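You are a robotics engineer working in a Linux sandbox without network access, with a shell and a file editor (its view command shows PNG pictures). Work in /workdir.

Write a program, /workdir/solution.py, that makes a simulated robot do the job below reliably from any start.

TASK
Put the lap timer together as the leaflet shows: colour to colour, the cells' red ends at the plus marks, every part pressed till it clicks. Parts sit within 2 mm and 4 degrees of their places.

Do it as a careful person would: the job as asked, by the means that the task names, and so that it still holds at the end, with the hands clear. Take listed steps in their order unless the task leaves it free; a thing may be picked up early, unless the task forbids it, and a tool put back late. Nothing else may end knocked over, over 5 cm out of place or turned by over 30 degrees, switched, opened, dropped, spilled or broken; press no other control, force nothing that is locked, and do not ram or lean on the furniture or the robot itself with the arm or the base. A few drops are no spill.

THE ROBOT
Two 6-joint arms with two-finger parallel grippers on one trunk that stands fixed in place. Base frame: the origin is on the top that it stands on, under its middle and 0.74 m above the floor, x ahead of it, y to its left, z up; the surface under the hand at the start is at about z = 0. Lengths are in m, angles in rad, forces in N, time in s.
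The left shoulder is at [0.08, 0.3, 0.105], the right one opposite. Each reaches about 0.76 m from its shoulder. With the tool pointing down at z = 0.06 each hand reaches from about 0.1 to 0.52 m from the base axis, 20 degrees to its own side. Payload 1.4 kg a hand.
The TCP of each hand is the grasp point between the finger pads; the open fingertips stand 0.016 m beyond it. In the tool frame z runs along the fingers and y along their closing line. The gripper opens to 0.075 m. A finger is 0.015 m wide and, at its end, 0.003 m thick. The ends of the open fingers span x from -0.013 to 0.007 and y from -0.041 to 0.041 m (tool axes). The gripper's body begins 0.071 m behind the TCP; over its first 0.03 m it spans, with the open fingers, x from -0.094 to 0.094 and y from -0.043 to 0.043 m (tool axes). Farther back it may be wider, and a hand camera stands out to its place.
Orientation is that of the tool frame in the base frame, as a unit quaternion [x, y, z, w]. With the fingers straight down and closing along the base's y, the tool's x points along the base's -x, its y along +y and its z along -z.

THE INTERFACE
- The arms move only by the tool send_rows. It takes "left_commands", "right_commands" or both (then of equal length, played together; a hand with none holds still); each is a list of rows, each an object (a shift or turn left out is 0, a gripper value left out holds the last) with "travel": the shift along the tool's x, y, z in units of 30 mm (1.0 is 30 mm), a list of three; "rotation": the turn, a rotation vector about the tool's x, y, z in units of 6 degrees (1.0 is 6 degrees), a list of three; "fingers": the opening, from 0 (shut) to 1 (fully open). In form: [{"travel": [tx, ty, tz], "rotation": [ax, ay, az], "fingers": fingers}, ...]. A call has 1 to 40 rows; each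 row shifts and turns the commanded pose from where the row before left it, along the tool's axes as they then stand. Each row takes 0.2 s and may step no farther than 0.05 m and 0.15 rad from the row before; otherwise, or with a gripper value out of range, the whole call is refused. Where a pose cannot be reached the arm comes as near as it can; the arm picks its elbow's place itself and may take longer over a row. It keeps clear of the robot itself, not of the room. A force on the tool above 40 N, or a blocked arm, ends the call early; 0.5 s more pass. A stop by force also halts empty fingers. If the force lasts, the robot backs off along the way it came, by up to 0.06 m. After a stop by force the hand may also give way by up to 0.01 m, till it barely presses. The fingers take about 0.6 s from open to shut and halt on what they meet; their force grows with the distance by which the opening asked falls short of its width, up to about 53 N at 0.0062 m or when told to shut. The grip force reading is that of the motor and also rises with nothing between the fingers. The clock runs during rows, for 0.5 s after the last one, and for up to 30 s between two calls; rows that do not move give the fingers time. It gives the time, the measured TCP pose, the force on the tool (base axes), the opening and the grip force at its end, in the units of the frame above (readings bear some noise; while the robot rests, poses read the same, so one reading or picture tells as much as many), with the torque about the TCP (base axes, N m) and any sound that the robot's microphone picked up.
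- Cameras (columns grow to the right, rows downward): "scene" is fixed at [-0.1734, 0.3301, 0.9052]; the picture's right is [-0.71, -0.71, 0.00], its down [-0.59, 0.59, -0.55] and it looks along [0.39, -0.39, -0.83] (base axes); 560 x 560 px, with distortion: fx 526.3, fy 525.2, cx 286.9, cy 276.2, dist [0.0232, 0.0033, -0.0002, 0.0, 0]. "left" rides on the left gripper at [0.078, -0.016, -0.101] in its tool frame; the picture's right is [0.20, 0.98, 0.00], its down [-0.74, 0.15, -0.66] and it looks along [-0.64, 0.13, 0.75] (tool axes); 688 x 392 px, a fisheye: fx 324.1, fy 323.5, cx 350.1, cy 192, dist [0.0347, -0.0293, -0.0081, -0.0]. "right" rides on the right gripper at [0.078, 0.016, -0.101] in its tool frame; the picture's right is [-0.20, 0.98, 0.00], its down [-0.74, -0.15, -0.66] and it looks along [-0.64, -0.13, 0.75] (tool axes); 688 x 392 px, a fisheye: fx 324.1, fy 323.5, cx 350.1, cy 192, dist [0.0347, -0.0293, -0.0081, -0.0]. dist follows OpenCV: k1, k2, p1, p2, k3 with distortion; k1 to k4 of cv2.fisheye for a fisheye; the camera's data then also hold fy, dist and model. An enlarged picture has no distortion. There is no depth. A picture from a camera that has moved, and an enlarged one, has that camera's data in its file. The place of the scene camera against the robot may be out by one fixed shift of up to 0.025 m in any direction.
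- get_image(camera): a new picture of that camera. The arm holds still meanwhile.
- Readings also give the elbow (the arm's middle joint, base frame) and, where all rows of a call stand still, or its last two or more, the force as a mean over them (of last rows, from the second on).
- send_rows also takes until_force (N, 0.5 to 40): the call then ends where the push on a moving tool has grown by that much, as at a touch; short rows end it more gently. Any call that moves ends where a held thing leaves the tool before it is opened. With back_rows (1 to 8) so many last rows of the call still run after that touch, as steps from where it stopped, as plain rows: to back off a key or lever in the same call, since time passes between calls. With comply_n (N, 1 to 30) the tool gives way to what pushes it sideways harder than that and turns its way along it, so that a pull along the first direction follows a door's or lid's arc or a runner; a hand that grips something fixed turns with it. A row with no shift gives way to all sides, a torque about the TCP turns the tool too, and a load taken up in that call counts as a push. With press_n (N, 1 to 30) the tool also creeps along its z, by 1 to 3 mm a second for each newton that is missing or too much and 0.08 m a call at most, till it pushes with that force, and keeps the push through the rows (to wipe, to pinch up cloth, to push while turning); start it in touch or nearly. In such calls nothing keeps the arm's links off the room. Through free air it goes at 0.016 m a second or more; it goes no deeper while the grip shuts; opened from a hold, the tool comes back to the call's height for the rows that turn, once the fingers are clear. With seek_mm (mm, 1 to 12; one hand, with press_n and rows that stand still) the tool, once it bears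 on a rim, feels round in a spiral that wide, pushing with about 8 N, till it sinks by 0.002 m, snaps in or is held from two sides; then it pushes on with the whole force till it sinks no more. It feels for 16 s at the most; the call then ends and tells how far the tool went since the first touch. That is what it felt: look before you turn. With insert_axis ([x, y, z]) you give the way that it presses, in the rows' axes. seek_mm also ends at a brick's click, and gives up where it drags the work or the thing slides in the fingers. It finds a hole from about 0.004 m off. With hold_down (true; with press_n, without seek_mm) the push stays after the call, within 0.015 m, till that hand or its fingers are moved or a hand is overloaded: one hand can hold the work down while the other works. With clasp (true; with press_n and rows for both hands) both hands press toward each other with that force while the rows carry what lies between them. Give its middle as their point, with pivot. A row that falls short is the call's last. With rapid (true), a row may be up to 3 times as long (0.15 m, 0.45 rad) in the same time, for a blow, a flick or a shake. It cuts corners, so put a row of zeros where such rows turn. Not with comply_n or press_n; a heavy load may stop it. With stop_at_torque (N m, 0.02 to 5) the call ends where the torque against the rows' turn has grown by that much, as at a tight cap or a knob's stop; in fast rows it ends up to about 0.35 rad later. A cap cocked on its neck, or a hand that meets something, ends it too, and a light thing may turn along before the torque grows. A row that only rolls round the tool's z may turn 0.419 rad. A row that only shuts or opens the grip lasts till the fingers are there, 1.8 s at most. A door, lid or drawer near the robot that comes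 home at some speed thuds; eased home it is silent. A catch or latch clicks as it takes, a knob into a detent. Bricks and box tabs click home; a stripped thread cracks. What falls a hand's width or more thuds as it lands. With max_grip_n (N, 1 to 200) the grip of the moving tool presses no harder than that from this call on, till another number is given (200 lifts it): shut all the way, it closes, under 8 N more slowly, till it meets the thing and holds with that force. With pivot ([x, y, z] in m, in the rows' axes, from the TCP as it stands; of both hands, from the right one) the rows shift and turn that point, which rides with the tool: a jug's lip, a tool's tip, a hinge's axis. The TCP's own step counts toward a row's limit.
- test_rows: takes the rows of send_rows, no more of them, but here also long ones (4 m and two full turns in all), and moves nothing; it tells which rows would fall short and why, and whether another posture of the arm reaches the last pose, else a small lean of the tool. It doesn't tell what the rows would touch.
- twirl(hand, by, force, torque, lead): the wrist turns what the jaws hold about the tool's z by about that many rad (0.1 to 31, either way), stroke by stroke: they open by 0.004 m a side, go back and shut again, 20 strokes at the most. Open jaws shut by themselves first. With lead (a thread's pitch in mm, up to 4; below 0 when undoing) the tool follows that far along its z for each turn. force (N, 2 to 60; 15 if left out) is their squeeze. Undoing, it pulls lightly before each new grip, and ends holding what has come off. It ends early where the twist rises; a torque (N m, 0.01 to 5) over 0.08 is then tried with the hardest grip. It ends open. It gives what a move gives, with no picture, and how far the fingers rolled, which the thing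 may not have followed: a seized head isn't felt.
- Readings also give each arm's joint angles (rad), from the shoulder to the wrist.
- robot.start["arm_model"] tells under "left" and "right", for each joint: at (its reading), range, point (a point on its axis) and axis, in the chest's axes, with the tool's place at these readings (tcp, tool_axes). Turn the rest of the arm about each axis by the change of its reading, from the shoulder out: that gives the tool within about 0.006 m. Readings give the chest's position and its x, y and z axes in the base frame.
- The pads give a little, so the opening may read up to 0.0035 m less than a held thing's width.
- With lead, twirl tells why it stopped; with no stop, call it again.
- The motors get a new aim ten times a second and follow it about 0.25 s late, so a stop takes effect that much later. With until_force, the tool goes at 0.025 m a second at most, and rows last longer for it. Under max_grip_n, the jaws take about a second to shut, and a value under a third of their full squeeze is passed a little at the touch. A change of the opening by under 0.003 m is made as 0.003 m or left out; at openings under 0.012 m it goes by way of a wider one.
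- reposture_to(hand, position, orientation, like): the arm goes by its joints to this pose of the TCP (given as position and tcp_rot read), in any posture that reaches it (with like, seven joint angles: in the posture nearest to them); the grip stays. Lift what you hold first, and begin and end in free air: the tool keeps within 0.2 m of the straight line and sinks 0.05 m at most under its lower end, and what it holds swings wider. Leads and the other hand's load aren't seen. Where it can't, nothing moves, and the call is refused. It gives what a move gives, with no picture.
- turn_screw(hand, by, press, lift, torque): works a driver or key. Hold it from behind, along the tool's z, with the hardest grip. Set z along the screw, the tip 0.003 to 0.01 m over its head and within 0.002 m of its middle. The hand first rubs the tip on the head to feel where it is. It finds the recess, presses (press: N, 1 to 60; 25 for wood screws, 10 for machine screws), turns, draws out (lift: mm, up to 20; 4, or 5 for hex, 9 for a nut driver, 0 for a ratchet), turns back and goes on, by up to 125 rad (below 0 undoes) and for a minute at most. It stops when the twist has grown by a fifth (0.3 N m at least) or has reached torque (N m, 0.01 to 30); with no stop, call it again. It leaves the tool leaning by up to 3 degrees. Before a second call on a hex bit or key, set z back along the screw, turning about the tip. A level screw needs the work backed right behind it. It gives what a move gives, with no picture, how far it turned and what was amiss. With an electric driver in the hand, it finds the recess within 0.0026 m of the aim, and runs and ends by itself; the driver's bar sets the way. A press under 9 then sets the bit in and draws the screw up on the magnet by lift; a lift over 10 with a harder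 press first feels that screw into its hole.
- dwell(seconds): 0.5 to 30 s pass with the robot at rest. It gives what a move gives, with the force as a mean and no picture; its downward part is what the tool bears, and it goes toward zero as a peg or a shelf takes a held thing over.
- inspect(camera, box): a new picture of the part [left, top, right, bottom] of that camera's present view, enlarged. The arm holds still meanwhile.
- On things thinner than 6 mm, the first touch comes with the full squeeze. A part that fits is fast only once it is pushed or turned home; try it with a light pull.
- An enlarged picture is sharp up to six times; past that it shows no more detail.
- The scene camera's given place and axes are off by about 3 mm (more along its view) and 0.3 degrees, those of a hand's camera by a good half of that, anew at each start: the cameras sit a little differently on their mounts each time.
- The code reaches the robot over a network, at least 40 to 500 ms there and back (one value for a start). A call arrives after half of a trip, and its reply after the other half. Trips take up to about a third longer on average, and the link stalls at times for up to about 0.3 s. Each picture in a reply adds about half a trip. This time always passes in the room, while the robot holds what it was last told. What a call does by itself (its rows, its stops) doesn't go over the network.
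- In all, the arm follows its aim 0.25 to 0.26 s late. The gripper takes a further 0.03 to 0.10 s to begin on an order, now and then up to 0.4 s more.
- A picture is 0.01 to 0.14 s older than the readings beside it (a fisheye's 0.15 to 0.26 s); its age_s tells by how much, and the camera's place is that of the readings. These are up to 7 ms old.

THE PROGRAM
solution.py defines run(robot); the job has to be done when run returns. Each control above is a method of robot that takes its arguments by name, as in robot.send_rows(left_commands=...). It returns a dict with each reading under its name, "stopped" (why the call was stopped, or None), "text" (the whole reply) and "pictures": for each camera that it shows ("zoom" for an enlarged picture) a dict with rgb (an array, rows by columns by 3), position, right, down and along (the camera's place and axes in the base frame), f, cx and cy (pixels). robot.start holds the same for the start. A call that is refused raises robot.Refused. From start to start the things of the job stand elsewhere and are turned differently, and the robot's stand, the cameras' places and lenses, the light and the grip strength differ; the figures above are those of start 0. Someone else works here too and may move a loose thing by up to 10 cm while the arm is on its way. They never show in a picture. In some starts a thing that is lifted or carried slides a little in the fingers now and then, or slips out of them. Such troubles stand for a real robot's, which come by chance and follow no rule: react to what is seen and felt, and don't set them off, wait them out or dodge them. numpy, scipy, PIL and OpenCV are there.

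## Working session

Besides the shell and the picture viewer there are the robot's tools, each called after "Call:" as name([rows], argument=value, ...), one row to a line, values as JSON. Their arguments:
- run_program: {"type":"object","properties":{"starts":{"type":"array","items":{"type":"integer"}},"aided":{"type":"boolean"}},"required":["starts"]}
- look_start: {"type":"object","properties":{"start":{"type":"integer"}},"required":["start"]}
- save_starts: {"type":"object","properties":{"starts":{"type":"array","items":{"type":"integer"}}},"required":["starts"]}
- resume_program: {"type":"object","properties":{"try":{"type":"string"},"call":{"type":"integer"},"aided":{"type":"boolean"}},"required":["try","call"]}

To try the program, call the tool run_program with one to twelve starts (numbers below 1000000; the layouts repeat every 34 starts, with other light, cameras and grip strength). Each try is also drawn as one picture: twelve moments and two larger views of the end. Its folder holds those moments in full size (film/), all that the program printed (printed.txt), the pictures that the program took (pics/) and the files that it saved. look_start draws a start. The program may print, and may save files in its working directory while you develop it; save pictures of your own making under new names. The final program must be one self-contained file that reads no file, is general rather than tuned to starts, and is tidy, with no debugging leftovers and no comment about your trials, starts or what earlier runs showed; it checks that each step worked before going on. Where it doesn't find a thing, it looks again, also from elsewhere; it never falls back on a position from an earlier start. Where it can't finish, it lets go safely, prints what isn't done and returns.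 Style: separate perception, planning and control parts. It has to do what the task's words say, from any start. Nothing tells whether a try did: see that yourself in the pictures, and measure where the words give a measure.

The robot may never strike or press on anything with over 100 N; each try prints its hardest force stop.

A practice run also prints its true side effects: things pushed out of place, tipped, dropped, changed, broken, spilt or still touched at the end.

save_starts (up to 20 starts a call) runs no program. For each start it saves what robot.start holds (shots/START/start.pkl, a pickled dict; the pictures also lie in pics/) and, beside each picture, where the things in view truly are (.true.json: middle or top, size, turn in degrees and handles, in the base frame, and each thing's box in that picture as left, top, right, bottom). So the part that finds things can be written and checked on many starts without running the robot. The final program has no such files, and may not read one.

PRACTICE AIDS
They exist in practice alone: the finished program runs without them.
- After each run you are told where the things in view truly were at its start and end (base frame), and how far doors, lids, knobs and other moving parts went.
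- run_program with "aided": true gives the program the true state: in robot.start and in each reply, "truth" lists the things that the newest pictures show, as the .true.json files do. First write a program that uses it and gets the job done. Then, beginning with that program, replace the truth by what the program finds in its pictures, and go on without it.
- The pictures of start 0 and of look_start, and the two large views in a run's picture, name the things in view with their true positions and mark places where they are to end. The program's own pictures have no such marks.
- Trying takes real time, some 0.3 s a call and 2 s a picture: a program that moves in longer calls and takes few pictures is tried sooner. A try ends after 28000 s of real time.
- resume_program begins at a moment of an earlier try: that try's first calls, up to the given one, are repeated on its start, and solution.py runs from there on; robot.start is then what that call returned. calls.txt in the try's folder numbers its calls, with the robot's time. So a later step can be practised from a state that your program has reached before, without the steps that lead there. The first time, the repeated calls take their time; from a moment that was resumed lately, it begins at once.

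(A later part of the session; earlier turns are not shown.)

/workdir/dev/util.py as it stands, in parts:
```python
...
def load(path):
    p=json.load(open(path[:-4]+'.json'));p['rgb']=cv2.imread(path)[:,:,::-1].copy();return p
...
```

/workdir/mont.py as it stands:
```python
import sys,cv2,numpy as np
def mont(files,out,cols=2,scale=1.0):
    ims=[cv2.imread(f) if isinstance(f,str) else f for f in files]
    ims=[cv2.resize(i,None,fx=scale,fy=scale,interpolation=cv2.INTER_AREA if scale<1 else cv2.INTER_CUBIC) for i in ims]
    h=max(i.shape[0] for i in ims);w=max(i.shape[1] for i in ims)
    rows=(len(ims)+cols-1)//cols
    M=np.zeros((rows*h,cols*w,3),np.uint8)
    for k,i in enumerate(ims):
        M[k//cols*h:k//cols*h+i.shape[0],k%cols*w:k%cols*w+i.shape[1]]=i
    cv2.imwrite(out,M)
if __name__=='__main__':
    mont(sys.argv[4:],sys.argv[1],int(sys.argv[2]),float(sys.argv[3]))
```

View /workdir/v/a.png

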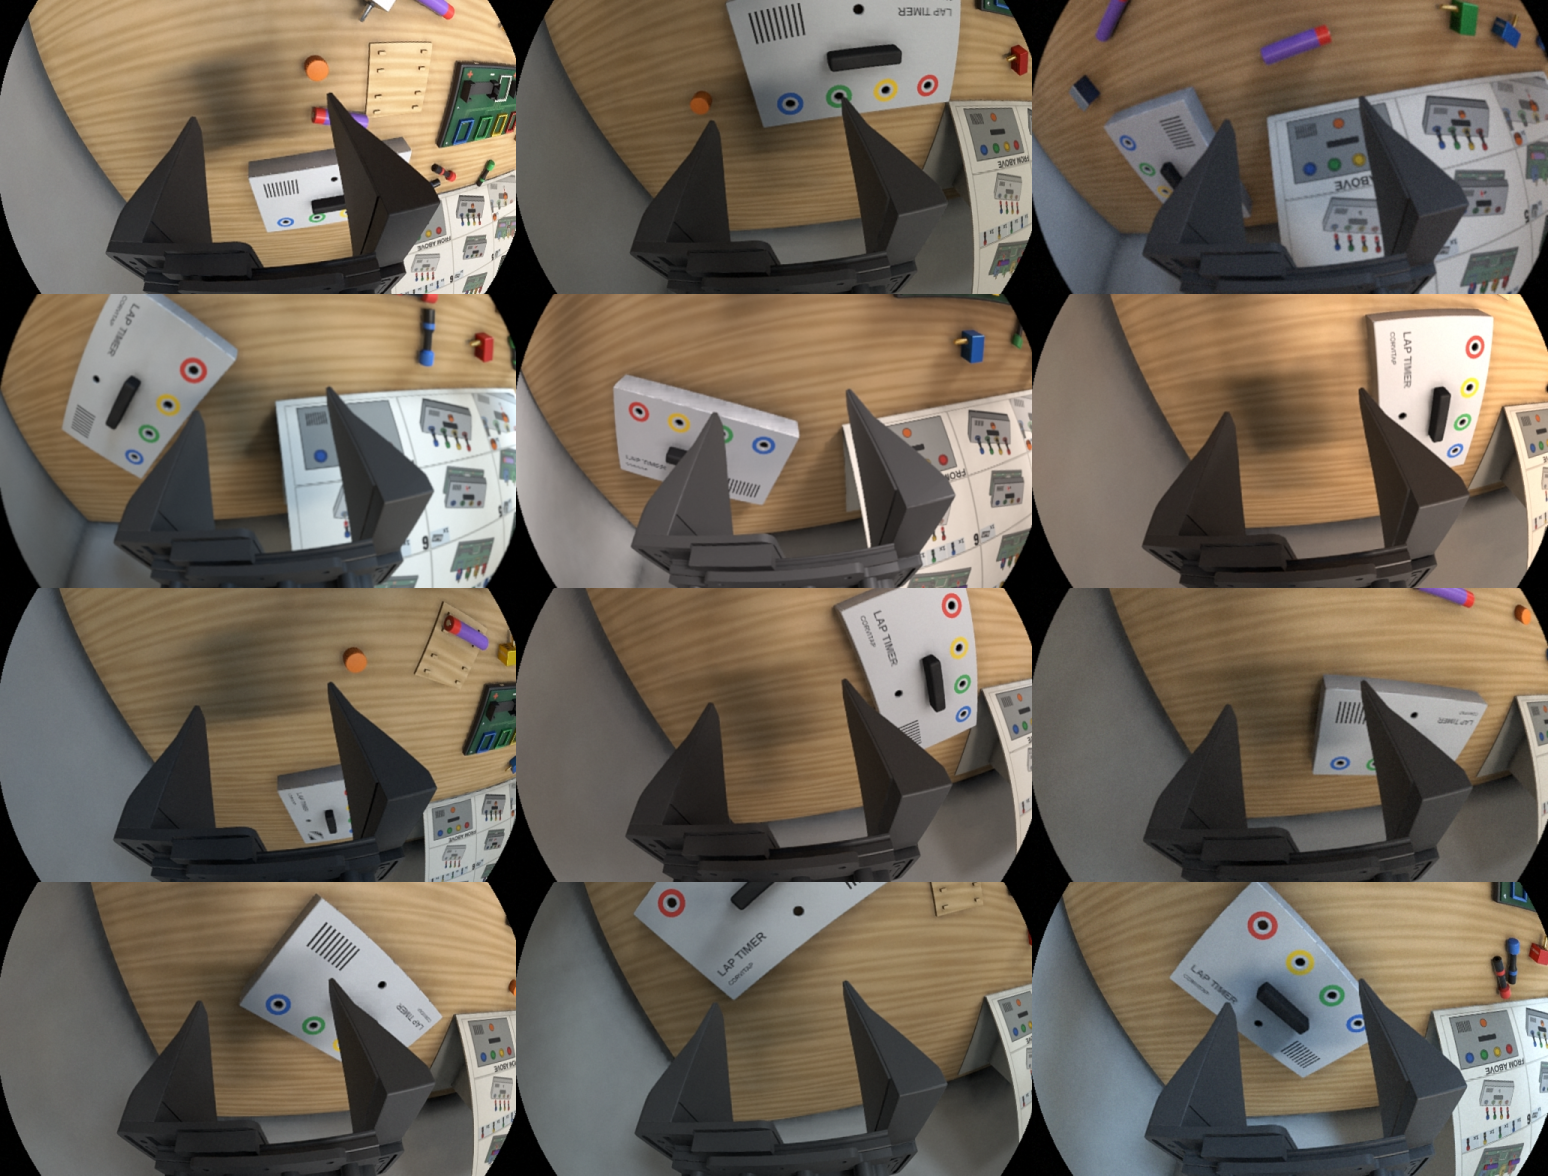

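```bash
mkdir -p /workdir/src; cd /workdir/src; cat > a_geometry.py <<'E'
import itertools

import cv2
import numpy as np
from scipy.spatial import ConvexHull
from scipy.spatial.transform import Rotation

cv2.setNumThreads(1)

MM = 1e-3
DEG = np.pi / 180
X, Y, Z = np.eye(3)


# ======================================================================================
# Geometry: poses are 4 x 4 matrices, lengths are in m unless a name or note says mm
# ======================================================================================

def turn(vector):
    return cv2.Rodrigues(np.asarray(vector, float))[0]


def turn_vector(rotation):
    return Rotation.from_matrix(rotation[:3, :3]).as_rotvec()


def pose_of(rotation=np.eye(3), position=(0, 0, 0)):
    pose = np.eye(4)
    pose[:3, :3], pose[:3, 3] = rotation, position
    return pose


def shift(vector):
    return pose_of(position=vector)


def spin(vector):
    return pose_of(turn(vector))


def inverse(pose):
    return pose_of(pose[:3, :3].T, -pose[:3, :3].T @ pose[:3, 3])


def carry(pose, points):
    return np.asarray(points) @ pose[:3, :3].T + pose[:3, 3]


def unit(vectors):
    vectors = np.asarray(vectors, float)
    return vectors / np.maximum(np.linalg.norm(vectors, axis=-1, keepdims=True), 1e-12)


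def length(vector):
    return float(np.linalg.norm(vector))


def nudged(pose, twist):
    """The pose shifted by twist[:3] and turned about its own origin by twist[3:] (outer axes)."""
    return pose_of(turn(twist[3:]) @ pose[:3, :3], pose[:3, 3] + twist[:3])


def difference(pose, reference):
    """The twist that takes the reference to the pose."""
    return np.r_[pose[:3, 3] - reference[:3, 3], turn_vector(pose[:3, :3] @ reference[:3, :3].T)]


def turn_between(a, b):
    """The least turn, as a vector, that takes direction a to direction b."""
    axis = np.cross(a, b)
    return unit(axis) * np.arctan2(length(axis), np.dot(a, b))


def angle_between(a, b):
    return length(turn_between(a, b))


def frame_from(z_axis, x_hint):
    z_axis = unit(z_axis)
    y_axis = unit(np.cross(z_axis, x_hint))
    return np.column_stack([np.cross(y_axis, z_axis), y_axis, z_axis])


def heading(vector):
    return float(np.arctan2(vector[1], vector[0]))


def wrapped(angle):
    return (angle + np.pi) % (2 * np.pi) - np.pi


class Solid:
    """A convex piece of one colour. Its edges are sought in pictures only if it is `traced`."""

    def __init__(self, colour, points, traced=True, bevel=0.0, creases=False):
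        self.colour, self.traced, self.bevel, self.creases = colour, traced, bevel * MM, creases
        self.points = np.asarray(points, float) * MM
        self.profile = None
        hull = ConvexHull(self.points)
        self.planes = hull.equations[np.unique(hull.equations.round(6), axis=0, return_index=True)[1]]
        self.edges = []
        for face, neighbours in enumerate(hull.neighbors):
            for corner, other in enumerate(neighbours):
                normals = hull.equations[[face, other], :3]
                if face < other and normals[0] @ normals[1] < 0.999:
                    self.edges.append([*self.points[np.delete(hull.simplices[face], corner)], *normals])


def block(colour, xs, ys, zs, **options):
    """A box between these bounds (mm)."""
    return Solid(colour, list(itertools.product(xs, ys, zs)), **options)


def rod(colour, radii, zs, at=(0, 0), **options):
    """A cylinder or cone along z (mm)."""
    radii = np.broadcast_to(radii, 2)
    angles = np.arange(16) * np.pi / 8
    solid = Solid(colour, [(at[0] + 1.01 * r * np.cos(a), at[1] + 1.01 * r * np.sin(a), z)
                           for r, z in zip(radii, zs) for a in angles], **options)
    solid.profile, solid.edges = np.r_[at, radii, zs] * MM, []
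    return solid


class Shape:
    """A rigid thing made of solids."""

    def __init__(self, solids):
        self.solids = solids
        self.points = np.vstack([s.points for s in solids])
        self.middle = (self.points.min(0) + self.points.max(0)) / 2
        self.radius = float(np.linalg.norm(self.points - self.middle, axis=1).max())
        self.planes = np.vstack([s.planes for s in solids])
        self.starts = np.cumsum([0] + [len(s.planes) for s in solids[:-1]])
        self.colours = np.array([COLOUR_INDEX[s.colour] for s in solids])
        owned = [(i, e) for i, s in enumerate(solids) if s.traced for e in s.edges]
        self.edge_owner = np.array([i for i, _ in owned], int)
        self.edges = np.array([e for _, e in owned]).reshape(-1, 4, 3)

    def cast(self, eye, rays):
        """Distance to the first solid along each ray from the eye, and which solid that is."""
        depth, which = np.full(len(rays), np.inf), np.full(len(rays), -1)
        offset = self.middle - eye
        near = np.linalg.norm(np.cross(unit(rays), offset), axis=1) < self.radius
        if near.any():
            slope = (self.planes[:, :3] @ rays[near].T).astype(np.float32)
            slope[slope == 0] = 1e-9
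            t = -(self.planes[:, :3] @ eye + self.planes[:, 3]).astype(np.float32)[:, None] / slope
            enter = np.maximum.reduceat(np.where(slope < 0, t, -np.inf), self.starts)
            leave = np.minimum.reduceat(np.where(slope > 0, t, np.inf), self.starts)
            enter[(enter >= leave) | (enter <= 0)] = np.inf
            depth[near], which[near] = enter.min(0), enter.argmin(0)
        return depth, np.where(np.isfinite(depth), which, -1)

    def contour(self, eye, spacing):
        """Points on the edges that may show from the eye, their directions, owners and crease flags."""
        found = []
        if len(self.edges):
            a, b, n1, n2 = self.edges.transpose(1, 0, 2)
            facing = (np.sum(n1 * (eye - a), 1) > 0).astype(int) + (np.sum(n2 * (eye - a), 1) > 0)
            wanted = np.array([s.creases for s in self.solids])[self.edge_owner]
            keep = (facing == 1) | ((facing == 2) & wanted)
            seen = np.linalg.norm(np.cross(b - a, unit(a - eye)), axis=1)
            counts = np.where(keep, np.round(seen / spacing), 0).astype(int)
            e = np.repeat(np.arange(len(a)), counts)
            along = (np.arange(len(e)) - (np.cumsum(counts) - counts)[e] + 1) / (counts[e] + 1)
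            points, tangents = a[e] + along[:, None] * (b - a)[e], unit(b - a)[e]
            outward = (n1 + n2)[e]
            graze = unit(np.cross(tangents, points - eye))
            graze *= np.sign(np.sum(graze * outward, 1))[:, None]
            graze = np.where((facing[e] == 1)[:, None], graze, unit(outward))
            bevel = np.array([s.bevel for s in self.solids])[self.edge_owner[e], None]
            found.append((points + bevel * (graze - outward), tangents, self.edge_owner[e], facing[e] == 2))
        for index, solid in enumerate(self.solids):
            if solid.traced and solid.profile is not None:
                points, tangents = rod_contour(solid, eye, spacing)
                found.append((points, tangents, np.full(len(points), index), np.zeros(len(points), bool)))
        return [np.concatenate(column) for column in zip(*found)]


def rod_contour(solid, eye, spacing):
    """The two flanks of a rod and the parts of its rims that border its outline."""
    x, y, r0, r1, z0, z1 = solid.profile
    local = eye - (x, y, 0)
    taper = (r1 - r0) / (z1 - z0)
    reach = r0 + taper * (local[2] - z0)
    points, tangents = [np.zeros((0, 3))], [np.zeros((0, 3))]
    if abs(reach) < length(local[:2]):
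        for side in (-1, 1):
            a = heading(local) + side * np.arccos(reach / length(local[:2]))
            radial = np.array([np.cos(a), np.sin(a), 0])
            ends = np.array([r0 * radial + z0 * Z, r1 * radial + z1 * Z])
            count = int(round(length(np.cross(ends[1] - ends[0], unit(local))) / spacing))
            points.append(ends[0] + np.outer(np.arange(1, count + 1) / (count + 1), ends[1] - ends[0]))
            tangents.append(np.tile(unit(ends[1] - ends[0]), (count, 1)))
    for r, z, cap in ((r0, z0, -Z), (r1, z1, Z)):
        a = np.linspace(0, 2 * np.pi, max(8, int(2 * np.pi * r / spacing)), endpoint=False)
        radial = np.column_stack([np.cos(a), np.sin(a), 0 * a])
        rim, tangent = r * radial + z * Z, np.cross(Z, radial)
        graze = unit(np.cross(tangent, rim - local))
        graze *= np.sign(np.sum(graze * (radial + cap), 1))[:, None]
        keep = (radial @ local > reach) != ((local[2] - z) * cap[2] > 0)
        if solid.creases:
            keep |= radial @ local > reach
        points.append((rim + solid.bevel * (graze - radial - cap))[keep])
        tangents.append(tangent[keep])
    return np.vstack(points) + (x, y, 0), np.vstack(tangents)


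# name: hue and half its spread (degrees), least and most saturation, least and most brightness
COLOURS = {
    "red": (0, 13, 0.45, 2.0, 0.12, 2.0),
    "orange": (22, 9, 0.66, 2.0, 0.15, 2.0),
    "yellow": (48, 11, 0.60, 2.0, 0.12, 2.0),
    "green": (130, 28, 0.35, 2.0, 0.08, 2.0),
    "blue": (214, 18, 0.45, 2.0, 0.10, 2.0),
    "purple": (268, 22, 0.30, 2.0, 0.12, 2.0),
    "brass": (42, 14, 0.45, 2.0, 0.08, 2.0),
    "board": (140, 50, 0.08, 2.0, -1.0, 2.0),
    "black": (0, 999, -1.0, 2.0, -1.0, 0.36),
    "white": (0, 999, -1.0, 0.25, 0.25, 2.0),
    "grey": (0, 999, -1.0, 0.26, 0.12, 2.0),
    "steel": (0, 999, -1.0, 2.0, -1.0, 2.0),
    "wood": (33, 10, 0.26, 0.60, 0.15, 2.0),
    "any": (0, 999, -1.0, 2.0, -1.0, 2.0),
}
COLOUR_INDEX = {name: i for i, name in enumerate(COLOURS)}
COLOUR_TABLE = np.array(list(COLOURS.values()), np.float32)
ANY = COLOUR_INDEX["any"]
E
cat > c_vision.py <<'E'


# ======================================================================================
# Perception: pictures, and the fitting of shapes to them
# ======================================================================================

WOOD = np.array([1.0, 0.815, 0.59], np.float32)


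def likeness(hsv, colour):
    """How well (0 to 1) HSV values agree with a colour, given as an index or an array of them."""
    hue, spread, low_s, high_s, low_v, high_v = np.moveaxis(COLOUR_TABLE[colour], -1, 0)
    h, s, v = np.moveaxis(hsv, -1, 0)
    margin = np.minimum.reduce([(spread - np.abs((h - hue + 180) % 360 - 180)) / 8,
                                (s - low_s) / 0.14, (high_s - s) / 0.14, (v - low_v) / 0.08, (high_v - v) / 0.2])
    return np.clip(0.5 + margin, 0, 1)


def white_balance(rgb):
    """Channel gains that give the table's wood its usual colour."""
    pixels = rgb[::3, ::3].astype(np.float32) / 255
    h, s, v = np.moveaxis(cv2.cvtColor(pixels, cv2.COLOR_RGB2HSV), -1, 0)
    wood = (h > 20) & (h < 48) & (s > 0.22) & (s < 0.62) & (v > 0.25) & (v < 0.95)
    if wood.sum() < 500:
        return np.ones(3, np.float32)
    gains = WOOD / np.median(pixels[wood] / v[wood, None], axis=0)
    return (gains / gains.mean()).astype(np.float32)


class View:
    """An undistorted picture, the pose of its camera and the things known to stand in the way."""

    def __init__(self, picture, camera, gains, blockers=()):
        self.rgb = picture["rgb"].astype(np.float32) * (gains / 255)
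        self.f, self.centre = picture["f"], np.array([picture["cx"], picture["cy"]])
        self.size = np.array(self.rgb.shape[1::-1])
        self.camera, self.blockers = camera, list(blockers)
        self._blurred = {}

    @property
    def eye(self):
        return self.camera[:3, 3]

    def blurred(self, sigma):
        if sigma not in self._blurred:
            self._blurred[sigma] = cv2.GaussianBlur(self.rgb, (0, 0), sigma)
        return self._blurred[sigma]

    def hsv(self):
        if "hsv" not in self._blurred:
            self._blurred["hsv"] = cv2.cvtColor(self.blurred(1.0), cv2.COLOR_RGB2HSV)
        return self._blurred["hsv"]

    def mask(self, colour):
        return likeness(self.hsv(), COLOUR_INDEX[colour])

    def project(self, points):
        local = (np.asarray(points) - self.eye) @ self.camera[:3, :3]
        return local[..., :2] / np.maximum(local[..., 2:], 1e-3) * self.f + self.centre

    def rays(self, pixels):
        flat = (np.asarray(pixels, float) - self.centre) / self.f
        return unit(np.concatenate([flat, np.ones_like(flat[..., :1])], -1) @ self.camera[:3, :3].T)

    def on_level(self, pixels, height):
        rays = self.rays(pixels)
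        return self.eye + rays * ((height - self.eye[2]) / np.minimum(rays[..., 2:], -1e-3))

    def shows(self, pixels, margin=0):
        return np.all((pixels >= margin) & (pixels <= self.size - 1 - margin), axis=-1)

    def scale(self, point):
        """Pixels per metre at a point."""
        return self.f / max((point - self.eye) @ self.camera[:3, 2], 0.02)

    def first_hit(self, things, rays):
        """Depth, thing number and solid number of what each ray meets first."""
        depth, thing, solid = np.full(len(rays), np.inf), np.full(len(rays), -1), np.full(len(rays), -1)
        for number, (shape, pose) in enumerate(things):
            d, s = shape.cast(carry(inverse(pose), self.eye), rays @ pose[:3, :3])
            closer = d < depth
            depth[closer], thing[closer], solid[closer] = d[closer], number, s[closer]
        return depth, thing, solid


class Outline:
    """The edges of a shape that a view should show, with the colours expected on both sides."""

    def __init__(self, view, shape, pose, others=(), count=260):
        self.view = view
        scale = view.scale(carry(pose, shape.middle))
        spacing = max(3.0, 14 * min(shape.radius * scale, 450) / count) / scale
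        points, tangents, owner, crease = shape.contour(carry(inverse(pose), view.eye), spacing)
        self.points, self.tangents = points, tangents
        pixels, normals = self.place(pose)
        framed = view.shows(pixels, 4)
        self.expected = len(points)
        self.keep(framed)
        pixels, normals, owner, crease = pixels[framed], normals[framed], owner[framed], crease[framed]
        things = [(shape, pose), *others, *view.blockers]
        distance = np.linalg.norm(carry(pose, self.points) - view.eye, axis=1)
        bevel = np.array([s.bevel for s in shape.solids])[owner]
        step = (np.maximum(1.5, (0.25 * MM + 0.45 * bevel) * view.f / distance))[:, None] * normals
        depth, thing, solid = (a.reshape(2, -1) for a in
                               view.first_hit(things, view.rays(np.vstack([pixels - step, pixels + step]))))
        colours = np.full(thing.shape, ANY)
        for number, (other, _) in enumerate(things):
            colours[thing == number] = other.colours[solid[thing == number]]
        own = (thing == 0) & (solid == owner)
        covered = (~own & (depth < distance - 1.5 * MM - 6 * np.linalg.norm(step, axis=1) * distance / view.f)).any(0)
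        distinct = np.where(crease, own.all(0), own.any(0) & (colours[0] != colours[1]))
        self.colours, self.crease = colours.T, crease
        self.keep(distinct & ~covered, "colours", "crease")

    def keep(self, chosen, *more):
        for name in ("points", "tangents", *more):
            setattr(self, name, getattr(self, name)[chosen])

    def place(self, pose):
        pixels = self.view.project(carry(pose, self.points))
        ahead = unit(self.view.project(carry(pose, self.points + 0.1 * MM * self.tangents)) - pixels)
        return pixels, ahead[:, ::-1] * (1, -1)

    def response(self, pixels, normals, offsets, stride):
        """How much the picture looks like the expected edge at these offsets along the normals."""
        image = self.view.blurred(0.8 * stride)
        spots = pixels[:, None] + offsets[None, :, None] * normals[:, None]
        sideways = 1.5 * stride * normals[:, None, ::-1] * (1, -1)
        profile = sum(cv2.remap(image, (spots + k * sideways).astype(np.float32), None, cv2.INTER_LINEAR,
                                borderMode=cv2.BORDER_REPLICATE) for k in (-1, 0, 1)) / 3
        hsv = cv2.cvtColor(profile, cv2.COLOR_RGB2HSV)
        tone = np.sqrt(profile + 0.02)
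        slope = tone[:, 4:-2] - tone[:, 2:-4]
        slope = np.linalg.norm(slope - 0.6 * slope.mean(2, keepdims=True), axis=2)
        first, second = (likeness(hsv, self.colours[:, k, None]) for k in (0, 1))
        agree = (0.05 + first[:, :-6]) * (0.05 + second[:, 6:])
        change = np.maximum(first[:, :-6] - first[:, 6:], second[:, 6:] - second[:, :-6])
        vague = self.crease | (COLOUR_TABLE[self.colours, 5] - COLOUR_TABLE[self.colours, 4] > 2.9).all(1)
        gate = agree * np.where(vague[:, None], 0.7, 0.25 + 0.75 * np.clip(change, 0, 1))
        return slope, gate

    def match(self, pose, reach):
        """For each edge point: the pixel of the best edge within reach, its normal and a weight."""
        pixels, normals = self.place(pose)
        stride = 1 if reach <= 10 else 2 if reach <= 24 else 4
        half = int(np.ceil(reach / stride)) + 1
        offsets = np.arange(-half - 3, half + 4) * float(stride)
        slope, gate = self.response(pixels, normals, offsets, stride)
        offsets = offsets[3:-3]
        peak = np.zeros(slope.shape, bool)
        peak[:, 1:-1] = (slope[:, 1:-1] >= slope[:, :-2]) & (slope[:, 1:-1] > slope[:, 2:])
        merit = np.where(peak, gate * slope / (slope + 0.03), 0)
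        best = np.clip(np.argmax(merit * np.exp(-0.7 * (offsets / reach) ** 2), axis=1), 1, len(offsets) - 2)
        rows = np.arange(len(best))
        before, at, after = (slope[rows, best + k] for k in (-1, 0, 1))
        fine = np.clip(0.5 * (before - after) / np.minimum(before - 2 * at + after, -1e-6), -0.5, 0.5)
        found = pixels + (offsets[best] + fine * stride)[:, None] * normals
        return found, normals, np.clip(merit[rows, best] / 0.4, 0, 1) ** 2

    def equations(self, pose, found, normals):
        """Misfits in pixels, and how they change with a twist of the pose."""
        view = self.view
        arms = self.points @ pose[:3, :3].T
        local = (arms + pose[:3, 3] - view.eye) @ view.camera[:3, :3]
        flat = local[:, :2] / local[:, 2:]
        gradient = np.column_stack([normals, -np.sum(normals * flat, 1)]) * (view.f / local[:, 2:])
        gradient = gradient @ view.camera[:3, :3].T
        misfit = np.sum(normals * (found - flat * view.f - view.centre), 1)
        return misfit, np.hstack([gradient, np.cross(arms, gradient)])


def stiffness(shifts, turns, axes=np.eye(3), about=np.zeros(3)):
    """Information matrix of a belief that is uncertain by these mm and degrees along the axes.

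    The shifts hold for the point that lies `about` from the origin of the pose."""
    to_point = np.eye(6)
    to_point[:3, 3:] = np.cross(np.eye(3), about).T
    spread = np.r_[np.broadcast_to(shifts, 3) * MM, np.broadcast_to(turns, 3) * DEG]
    root = (np.kron(np.eye(2), axes.T) / spread[:, None]) @ to_point
    return root.T @ root


class Fit:
    """A shape's pose, refined on the edges of one or more views from a guess and a prior belief."""

    def __init__(self, views, shape, guess, belief, reach=12, prior=None, others=(), count=260):
        prior = guess if prior is None else prior
        self.pose, self.quality, self.count = guess, 0.0, 0
        self.information, self.outlines = np.zeros((6, 6)), []
        reaches = [reach]
        while reaches[-1] > 3.1:
            reaches.append(max(3.0, reaches[-1] * 0.6))
        for stage, reach in enumerate(reaches + [3.0]):
            if stage % 2 == 0:
                self.outlines = [o for o in (Outline(v, shape, self.pose, others, count) for v in views)
                                 if len(o.points) > 5]
            if not self.outlines:
                self.quality, self.count = 0.0, 0
                return
            matches = [o.match(self.pose, reach) for o in self.outlines]
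            trust = np.concatenate([m[2] * np.where(o.crease, 0.4, 1) for o, m in zip(self.outlines, matches)])
            for _ in range(3):
                parts = [o.equations(self.pose, *m[:2]) for o, m in zip(self.outlines, matches)]
                misfit, jacobian = (np.concatenate(column) for column in zip(*parts))
                noise = max(1.0, reach / 3)
                weight = trust / (1 + (misfit / noise) ** 2) ** 2 / (2.5 * noise) ** 2
                self.information = jacobian.T @ (weight[:, None] * jacobian)
                pull = jacobian.T @ (weight * misfit) - belief @ difference(self.pose, prior)
                self.pose = nudged(self.pose, np.linalg.solve(self.information + belief, pull))
        self.misfit, self.trust = misfit, trust
        rim = ~np.concatenate([o.crease for o in self.outlines])
        self.count = int(rim.sum())
        self.quality = float(np.sum((np.sqrt(trust) / (1 + (misfit / 2) ** 4))[rim]) / max(self.count, 1))
        self.covariance = np.linalg.inv(self.information + belief)
E
cat > b_shapes.py <<'E'


SOCKET_X = {"red": -73.5, "yellow": -24.5, "green": 24.5, "blue": 73.5}
def base_solids(floor=12.0, rim=18.0, sy=35.0, sw=14.8, sl=20.8, py=-35.0, pw=17.8, pl=21.8, hy=-35., my=-55.5, mx=26.5, hx=63., bx=102., by=63., plate=10., pitch=49., hl=36.5, hw=12.5, clip=25.):
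    s=[block("black", (-105, 105), (-66, 66), (0, plate), bevel=2.0), block("board", (-bx, bx), (-by, by), (plate, floor))]
    def socket(colour, x, y, w, l):
        s.append(block(colour, (x - w, x + w), (y - l, y + l), (floor, rim)))
    for k, c in enumerate(SOCKET_X): socket(c, (k - 1.5) * pitch, sy, sw, sl)
    socket("white", 0, py, pw, pl)
    for x in (-hx, hx):
        s.append(block("red", (x + mx - 5.2, x + mx + 5.2), (my - 1.3, my + 1.3), (floor, floor + .1)))
        s.append(block("red", (x + mx - 1.3, x + mx + 1.3), (my - 5.2, my + 5.2), (floor, floor + .1)))
        s.append(block("white", (x - mx - 5.2, x - mx + 5.2), (my - 1.3, my + 1.3), (floor, floor + .1)))
        s.append(block("black", (x - hl, x + hl), (hy - 9.6, hy + 9.6), (floor, floor + 1)))
        for e in (-1, 1):
            s.append(block("black", (x + e * (hl - 3), x + e * hl), (hy - hw, hy + hw), (floor, 31)))
            for k in (-1, 1):
                s.append(block("black", (x + e * (hl - 14), x + e * (hl - 3)), (hy + k * 9.6, hy + k * hw), (floor, clip)))
    return s
E
cd ../dev; cat > eng.py <<'E'
import sys,glob,os,pickle,json,time
sys.path.insert(0,'/workdir')
for _f in sorted(glob.glob('/workdir/src/[a-y]_*.py')): exec(compile(open(_f).read(),_f,'exec'))
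from mont import mont
np.set_printoptions(suppress=True,linewidth=160,precision=3)
def cam_of(p):
    R=np.array([p['right'],p['down'],p['along']]).T
    u,_,v=np.linalg.svd(R);return pose_of(u@v,p['position'])
def tcp_of(last,h): return pose_of(Rotation.from_quat(last[h+'_tcp_rot']).as_matrix(),last[h+'_position'])
def loadrun(d):
    d='/workdir/runs/'+d
    L=pickle.load(open(d+'/log.pkl','rb'));F=sorted(f for f in glob.glob(d+'/pics/*.png') if not os.path.basename(f).startswith('000'))
    assert len(L)==len(F),(len(L),len(F))
    for l,f in zip(L,F): l['p']['rgb']=cv2.imread(f)[:,:,::-1].copy();l['file']=f
    return L
def gains_of(d,c): return white_balance(cv2.imread(f'/workdir/runs/{d}/pics/000_{c}.png')[:,:,::-1])
def canvas(view,s=1):
    im=np.clip(view.rgb*255,0,255).astype(np.uint8)[:,:,::-1].copy()
    return cv2.resize(im,None,fx=s,fy=s,interpolation=cv2.INTER_CUBIC) if s!=1 else im
def draw(im,view,shape,pose,s=1,col=None,others=(),count=400):
    o=Outline(view,shape,pose,others,count)
    if len(o.points)==0: return im
    px,_=o.place(pose);f,n,w=o.match(pose,3)
    for p,ww,cr in zip(px,w,o.crease):
        cv2.circle(im,tuple((((p+.5)*s-.5)*16).astype(int).tolist()),int(16*1.0),col or ((255,255,0) if ww>.3 else (255,0,255)),-1,cv2.LINE_AA,4)
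    return im
E
cat > f1.py <<'E'
from eng import *
B=Shape(base_solids())
d='007_start9';L=loadrun(d);M=pose_of(turn(-90*DEG*Z),(.3,.03,0))
ims=[]
for l in L[:24:2]:
    v=View(l['p'],cam_of(l['p']),gains_of(d,l['cam']))
    t=time.time()
    f=Fit([v],B,M,stiffness(20,5),reach=60,count=150)
    print(l['cam'],f.quality,f.count,difference(f.pose,M)/np.r_[[MM]*3,[DEG]*3],time.time()-t)
    im=canvas(v);draw(im,v,B,M,col=(0,0,0),count=150);ims.append(draw(im,v,B,f.pose,count=200))
mont(ims,'../v/a.png',4,.62)
E
python3 f1.py
```

```text
left 0.39802222444668234 170 [ 1.514  1.569 -9.529  2.767  0.487 -1.942] 0.16932392120361328
left 0.5182448430270921 197 [-7.084  5.678 -8.019  1.561  3.591 -1.675] 0.15679430961608887
left 0.3361427979400283 198 [ 3.244 -5.602 -6.034  3.743  1.599 -2.046] 0.1694808006286621
left 0.5455736217538185 199 [-6.268  7.848 -0.437  1.458  3.695 -1.893] 0.12006354331970215
left 0.5190084374610872 207 [-6.961  6.572  2.341  0.629  2.773 -1.646] 0.14026117324829102
left 0.37043169771078577 171 [ -0.698 -10.455 -13.256   3.841   1.287  -1.705] 0.13619637489318848
right 0.6262587601071143 177 [-2.592  2.453  5.242  1.667  2.828  0.531] 0.1445164680480957
right 0.6039298301757645 166 [-3.008  1.32   3.802  0.919  2.253  0.861] 0.12910771369934082
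right 0.624561271156836 147 [0.274 1.539 2.683 1.345 2.315 0.787] 0.11372733116149902
right 0.510717977867266 162 [-0.825  2.95   2.318  0.8    0.61   0.276] 0.11595726013183594
right 0.5620300399604399 125 [-1.566 -1.52   1.453  0.658  2.572  0.152] 0.13254570960998535
right 0.5690290707900495 169 [-2.062  2.795  1.316  0.963  1.112  0.234] 0.11549234390258789
```

View /workdir/v/a.png

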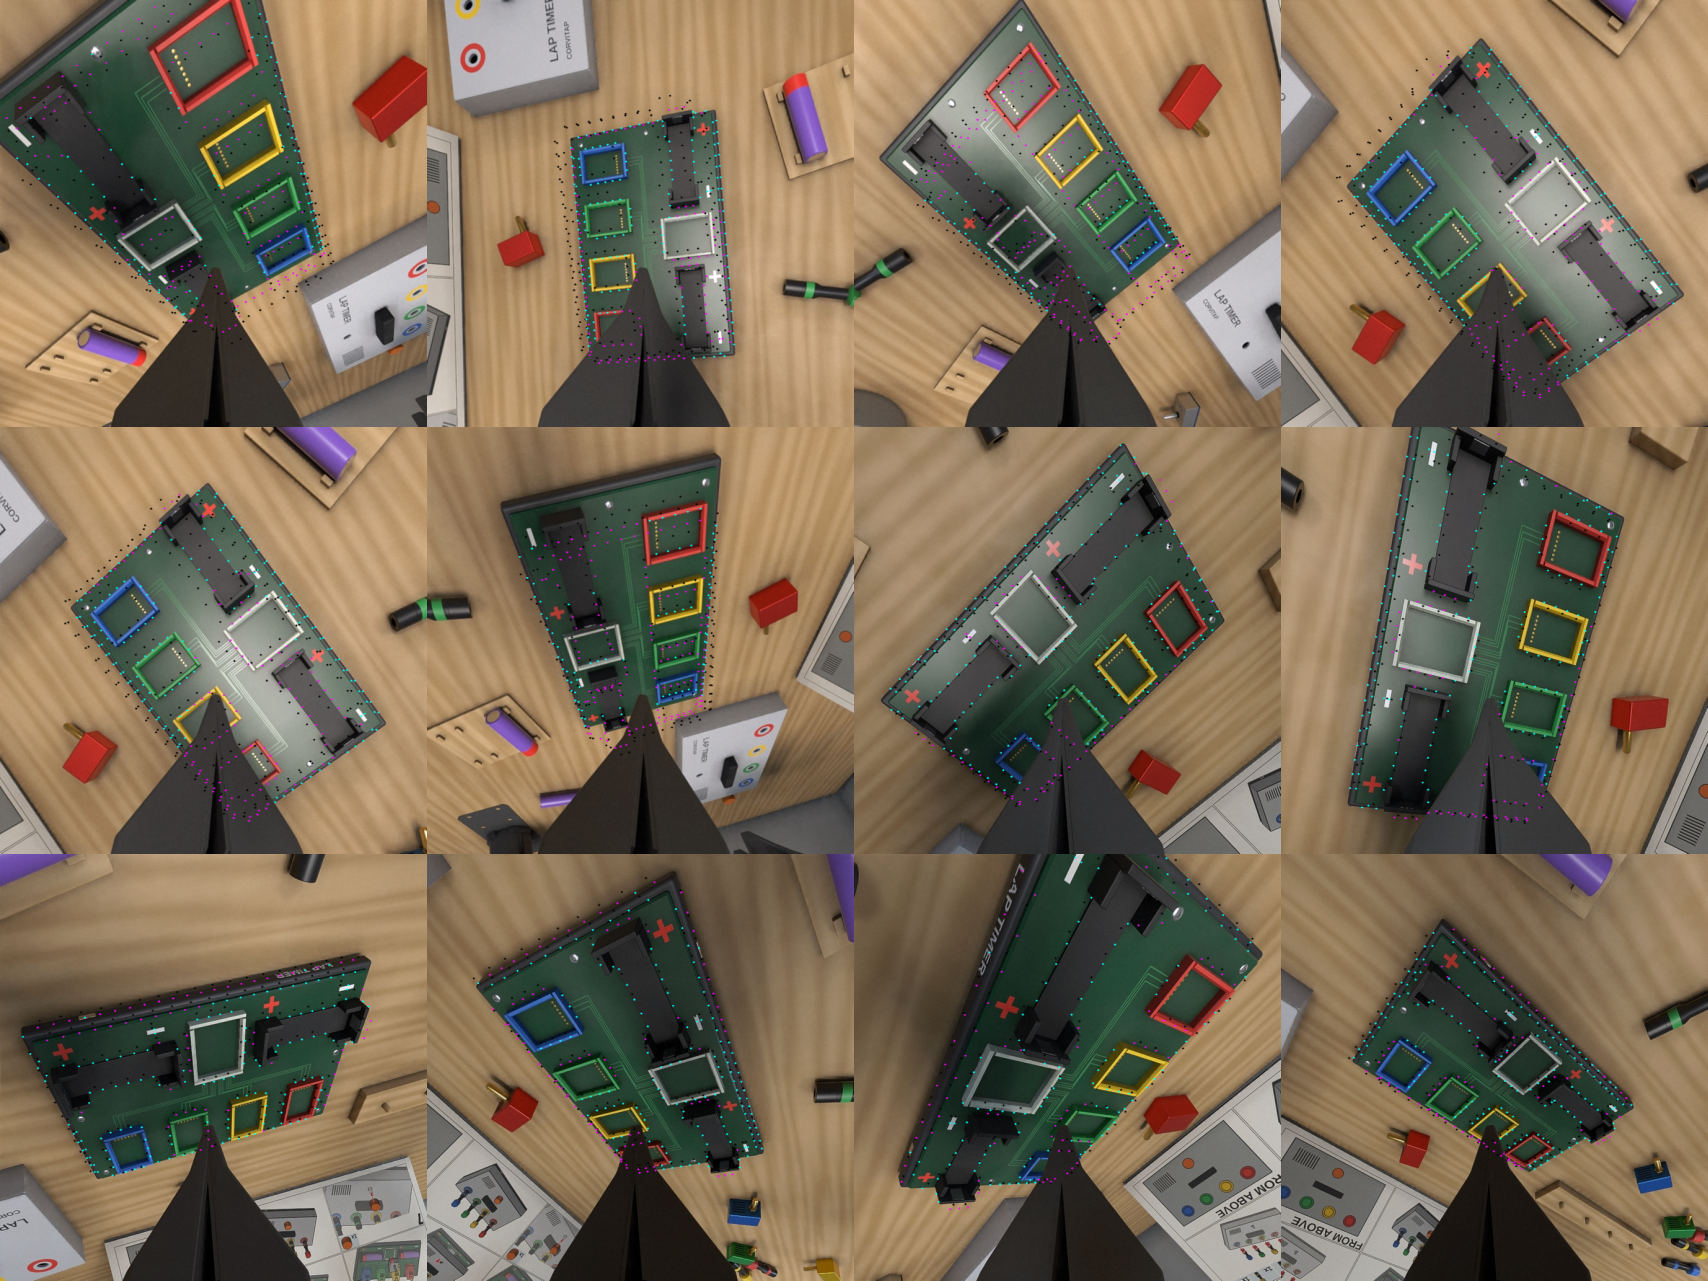

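```bash
cd /workdir/dev; python3 - <<'E'
import re
s=open('../src/c_vision.py').read()
s=s.replace('''        self.colours, self.crease = colours.T, crease
        self.keep(distinct & ~covered, "colours", "crease")''','''        self.colours, self.crease, self.owner = colours.T, crease, owner
        self.keep(distinct & ~covered, "colours", "crease", "owner")''')
open('../src/c_vision.py','w').write(s)
E
cat > geo.py <<'E'
from eng import *
import inspect
def refine(fn,items,params=None,free=None,iters=5,sig=1.0,reach=5,count=500,verbose=True):
    """items: list of dict(view,pose,belief,others). joint refinement of fn's keyword parameters (mm)."""
    P={k:v.default for k,v in inspect.signature(fn).parameters.items() if isinstance(v.default,float)}
    P.update(params or {});free=free or list(P)
    def bounds(s): return np.array([[q.points.min(0),q.points.max(0)] for q in s])
    for it in range(iters):
        S=Shape(fn(**P));b0=bounds(S.solids);db=[]
        for k in free: db.append((bounds(fn(**{**P,k:P[k]+.01}))-b0)/.01)
        H=np.eye(len(free))/sig**2;g=np.zeros(len(free));Q=[]
        for I in items:
            f=Fit(I['views'],S,I['pose'],I['belief'],reach=reach if it<iters-2 else 3,prior=I.get('prior'),others=I.get('others',()),count=count);I['pose']=f.pose;I['q']=f.quality;Q.append(f.quality)
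            Js=[];Jp=[];W=[];R=[]
            for o in f.outlines:
                fd,n,w=o.match(f.pose,reach if it<iters-2 else 3);r,J=o.equations(f.pose,fd,n)
                t=(o.points-b0[o.owner,0])/(b0[o.owner,1]-b0[o.owner,0])
                Js.append(np.stack([np.sum(J[:,:3]*((d[o.owner,0]*(1-t)+d[o.owner,1]*t)@f.pose[:3,:3].T),1) for d in db],1))
                Jp.append(J);R.append(r);W.append(w*np.where(o.crease,.3,1)/(1+(r/(2 if it<iters-2 else 1))**2)**2/4)
            if not Js: continue
            Js,Jp,W,R=map(np.concatenate,(Js,Jp,W,R))
            A=Jp.T@(W[:,None]*Jp)+I['belief'];Bm=Jp.T@(W[:,None]*Js)
            gp=Jp.T@(W*R)-I['belief']@difference(f.pose,I.get('prior',f.pose) if I.get('prior') is not None else f.pose)
            H+=Js.T@(W[:,None]*Js)-Bm.T@np.linalg.solve(A,Bm);g+=Js.T@(W*R)-Bm.T@np.linalg.solve(A,gp)
        d=np.linalg.solve(H,g)
        for k,x in zip(free,d): P[k]+=x
        if verbose: print(it,'q %.3f'%np.mean(Q),'step %.2f'%abs(d).max())
    sd=np.sqrt(np.diag(np.linalg.inv(H)))
    print(', '.join('%s=%.2f(%.2f)'%(k,P[k],s) for k,s in zip(free,sd)))
    return P
E
cat > f2.py <<'E'
from geo import *
B=Shape(base_solids());items=[]
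for d,c in(('007_start9',(.3,.03)),('007_start2',(.3,.03)),('007_start12',(.3,-.07)),('007_start19',(.3,.03))):
    M=pose_of(turn(-90*DEG*Z),(*c,0))
    for l in loadrun(d):
        v=View(l['p'],cam_of(l['p']),gains_of(d,l['cam']))
        f=max((Fit([v],B,M,stiffness(20,5),reach=r,count=200) for r in (30,60,90)),key=lambda f:f.quality)
        f=Fit([v],B,f.pose,stiffness(20,5),reach=15,count=200)
        v._blurred={}
        v.rgb=v.rgb
        items.append(dict(views=[v],pose=f.pose,belief=stiffness(30,10),d=d,l=l,M=M,q=f.quality));del l['p']['rgb']
print(np.round([I['q'] for I in items],2))
P=refine(base_solids,[I for I in items if I['q']>.45][::2],iters=7)
B=Shape(base_solids(**P));out=[]
for I in items:
    v=I['views'][0];f=Fit([v],B,I['pose'],stiffness(30,10),reach=12,count=400);v._blurred={}
    out.append(dict(d=I['d'],l=I['l'],q=f.quality,cam=I['M']@inverse(f.pose)@v.camera,read=v.camera,M=I['M'],pose=f.pose,info=f.information))
pickle.dump(out,open('cal.pkl','wb'));print(np.round([o['q'] for o in out],2))
mont([draw(canvas(items[i]['views'][0],1.3),items[i]['views'][0],B,out[i]['pose'],1.3) for i in (13,20)],'../v/a.png',2)
E
python3 f2.py
```

```text
[0.75 0.56 0.52 0.56 0.66 0.59 0.55 0.22 0.53 0.7  0.73 0.61 0.64 0.62 0.61 0.6  0.62 0.59 0.52 0.61 0.56 0.54 0.58 0.54 0.31 0.48 0.55 0.22 0.24 0.26 0.52
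 0.19 0.43 0.23 0.26 0.23 0.62 0.52 0.56 0.7  0.63 0.57 0.51 0.63 0.56 0.59 0.61 0.53 0.64 0.53 0.76 0.65 0.56 0.64 0.63 0.6  0.65 0.52 0.63 0.64 0.39 0.6
 0.67 0.53 0.61 0.6  0.54 0.61 0.45 0.54 0.55 0.53 0.66 0.42 0.41 0.56 0.57 0.63 0.42 0.54 0.4  0.69 0.73 0.6  0.59 0.61 0.61 0.63 0.62 0.47 0.53 0.64 0.57
 0.6  0.58 0.64]
0 q 0.582 step 0.79
1 q 0.662 step 0.50
2 q 0.683 step 0.43
3 q 0.697 step 0.29
4 q 0.704 step 0.23
5 q 0.704 step 0.18
6 q 0.703 step 0.16
floor=13.43(0.13), rim=19.63(0.15), sy=34.24(0.04), sw=14.46(0.03), sl=20.48(0.03), py=-34.16(0.05), pw=17.15(0.06), pl=21.32(0.04), hy=-33.94(0.03), my=-54.26(0.04), mx=26.05(0.05), hx=62.18(0.04), bx=101.57(0.05), by=62.47(0.03), plate=10.44(0.17), pitch=48.16(0.02), hl=36.04(0.04), hw=12.25(0.03), clip=24.32(0.18)
[0.83 0.63 0.55 0.69 0.71 0.74 0.59 0.27 0.59 0.73 0.82 0.69 0.7  0.68 0.67 0.7  0.77 0.71 0.69 0.65 0.75 0.7  0.72 0.68 0.28 0.51 0.58 0.21 0.24 0.25 0.61
 0.2  0.48 0.25 0.25 0.2  0.68 0.61 0.64 0.77 0.81 0.63 0.69 0.64 0.79 0.62 0.75 0.68 0.66 0.73 0.86 0.72 0.77 0.66 0.67 0.81 0.76 0.68 0.79 0.74 0.45 0.58
 0.77 0.57 0.76 0.74 0.68 0.74 0.66 0.57 0.61 0.58 0.81 0.45 0.4  0.71 0.6  0.74 0.46 0.75 0.43 0.72 0.83 0.7  0.6  0.63 0.71 0.77 0.65 0.63 0.52 0.78 0.62
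 0.76 0.69 0.68]
```

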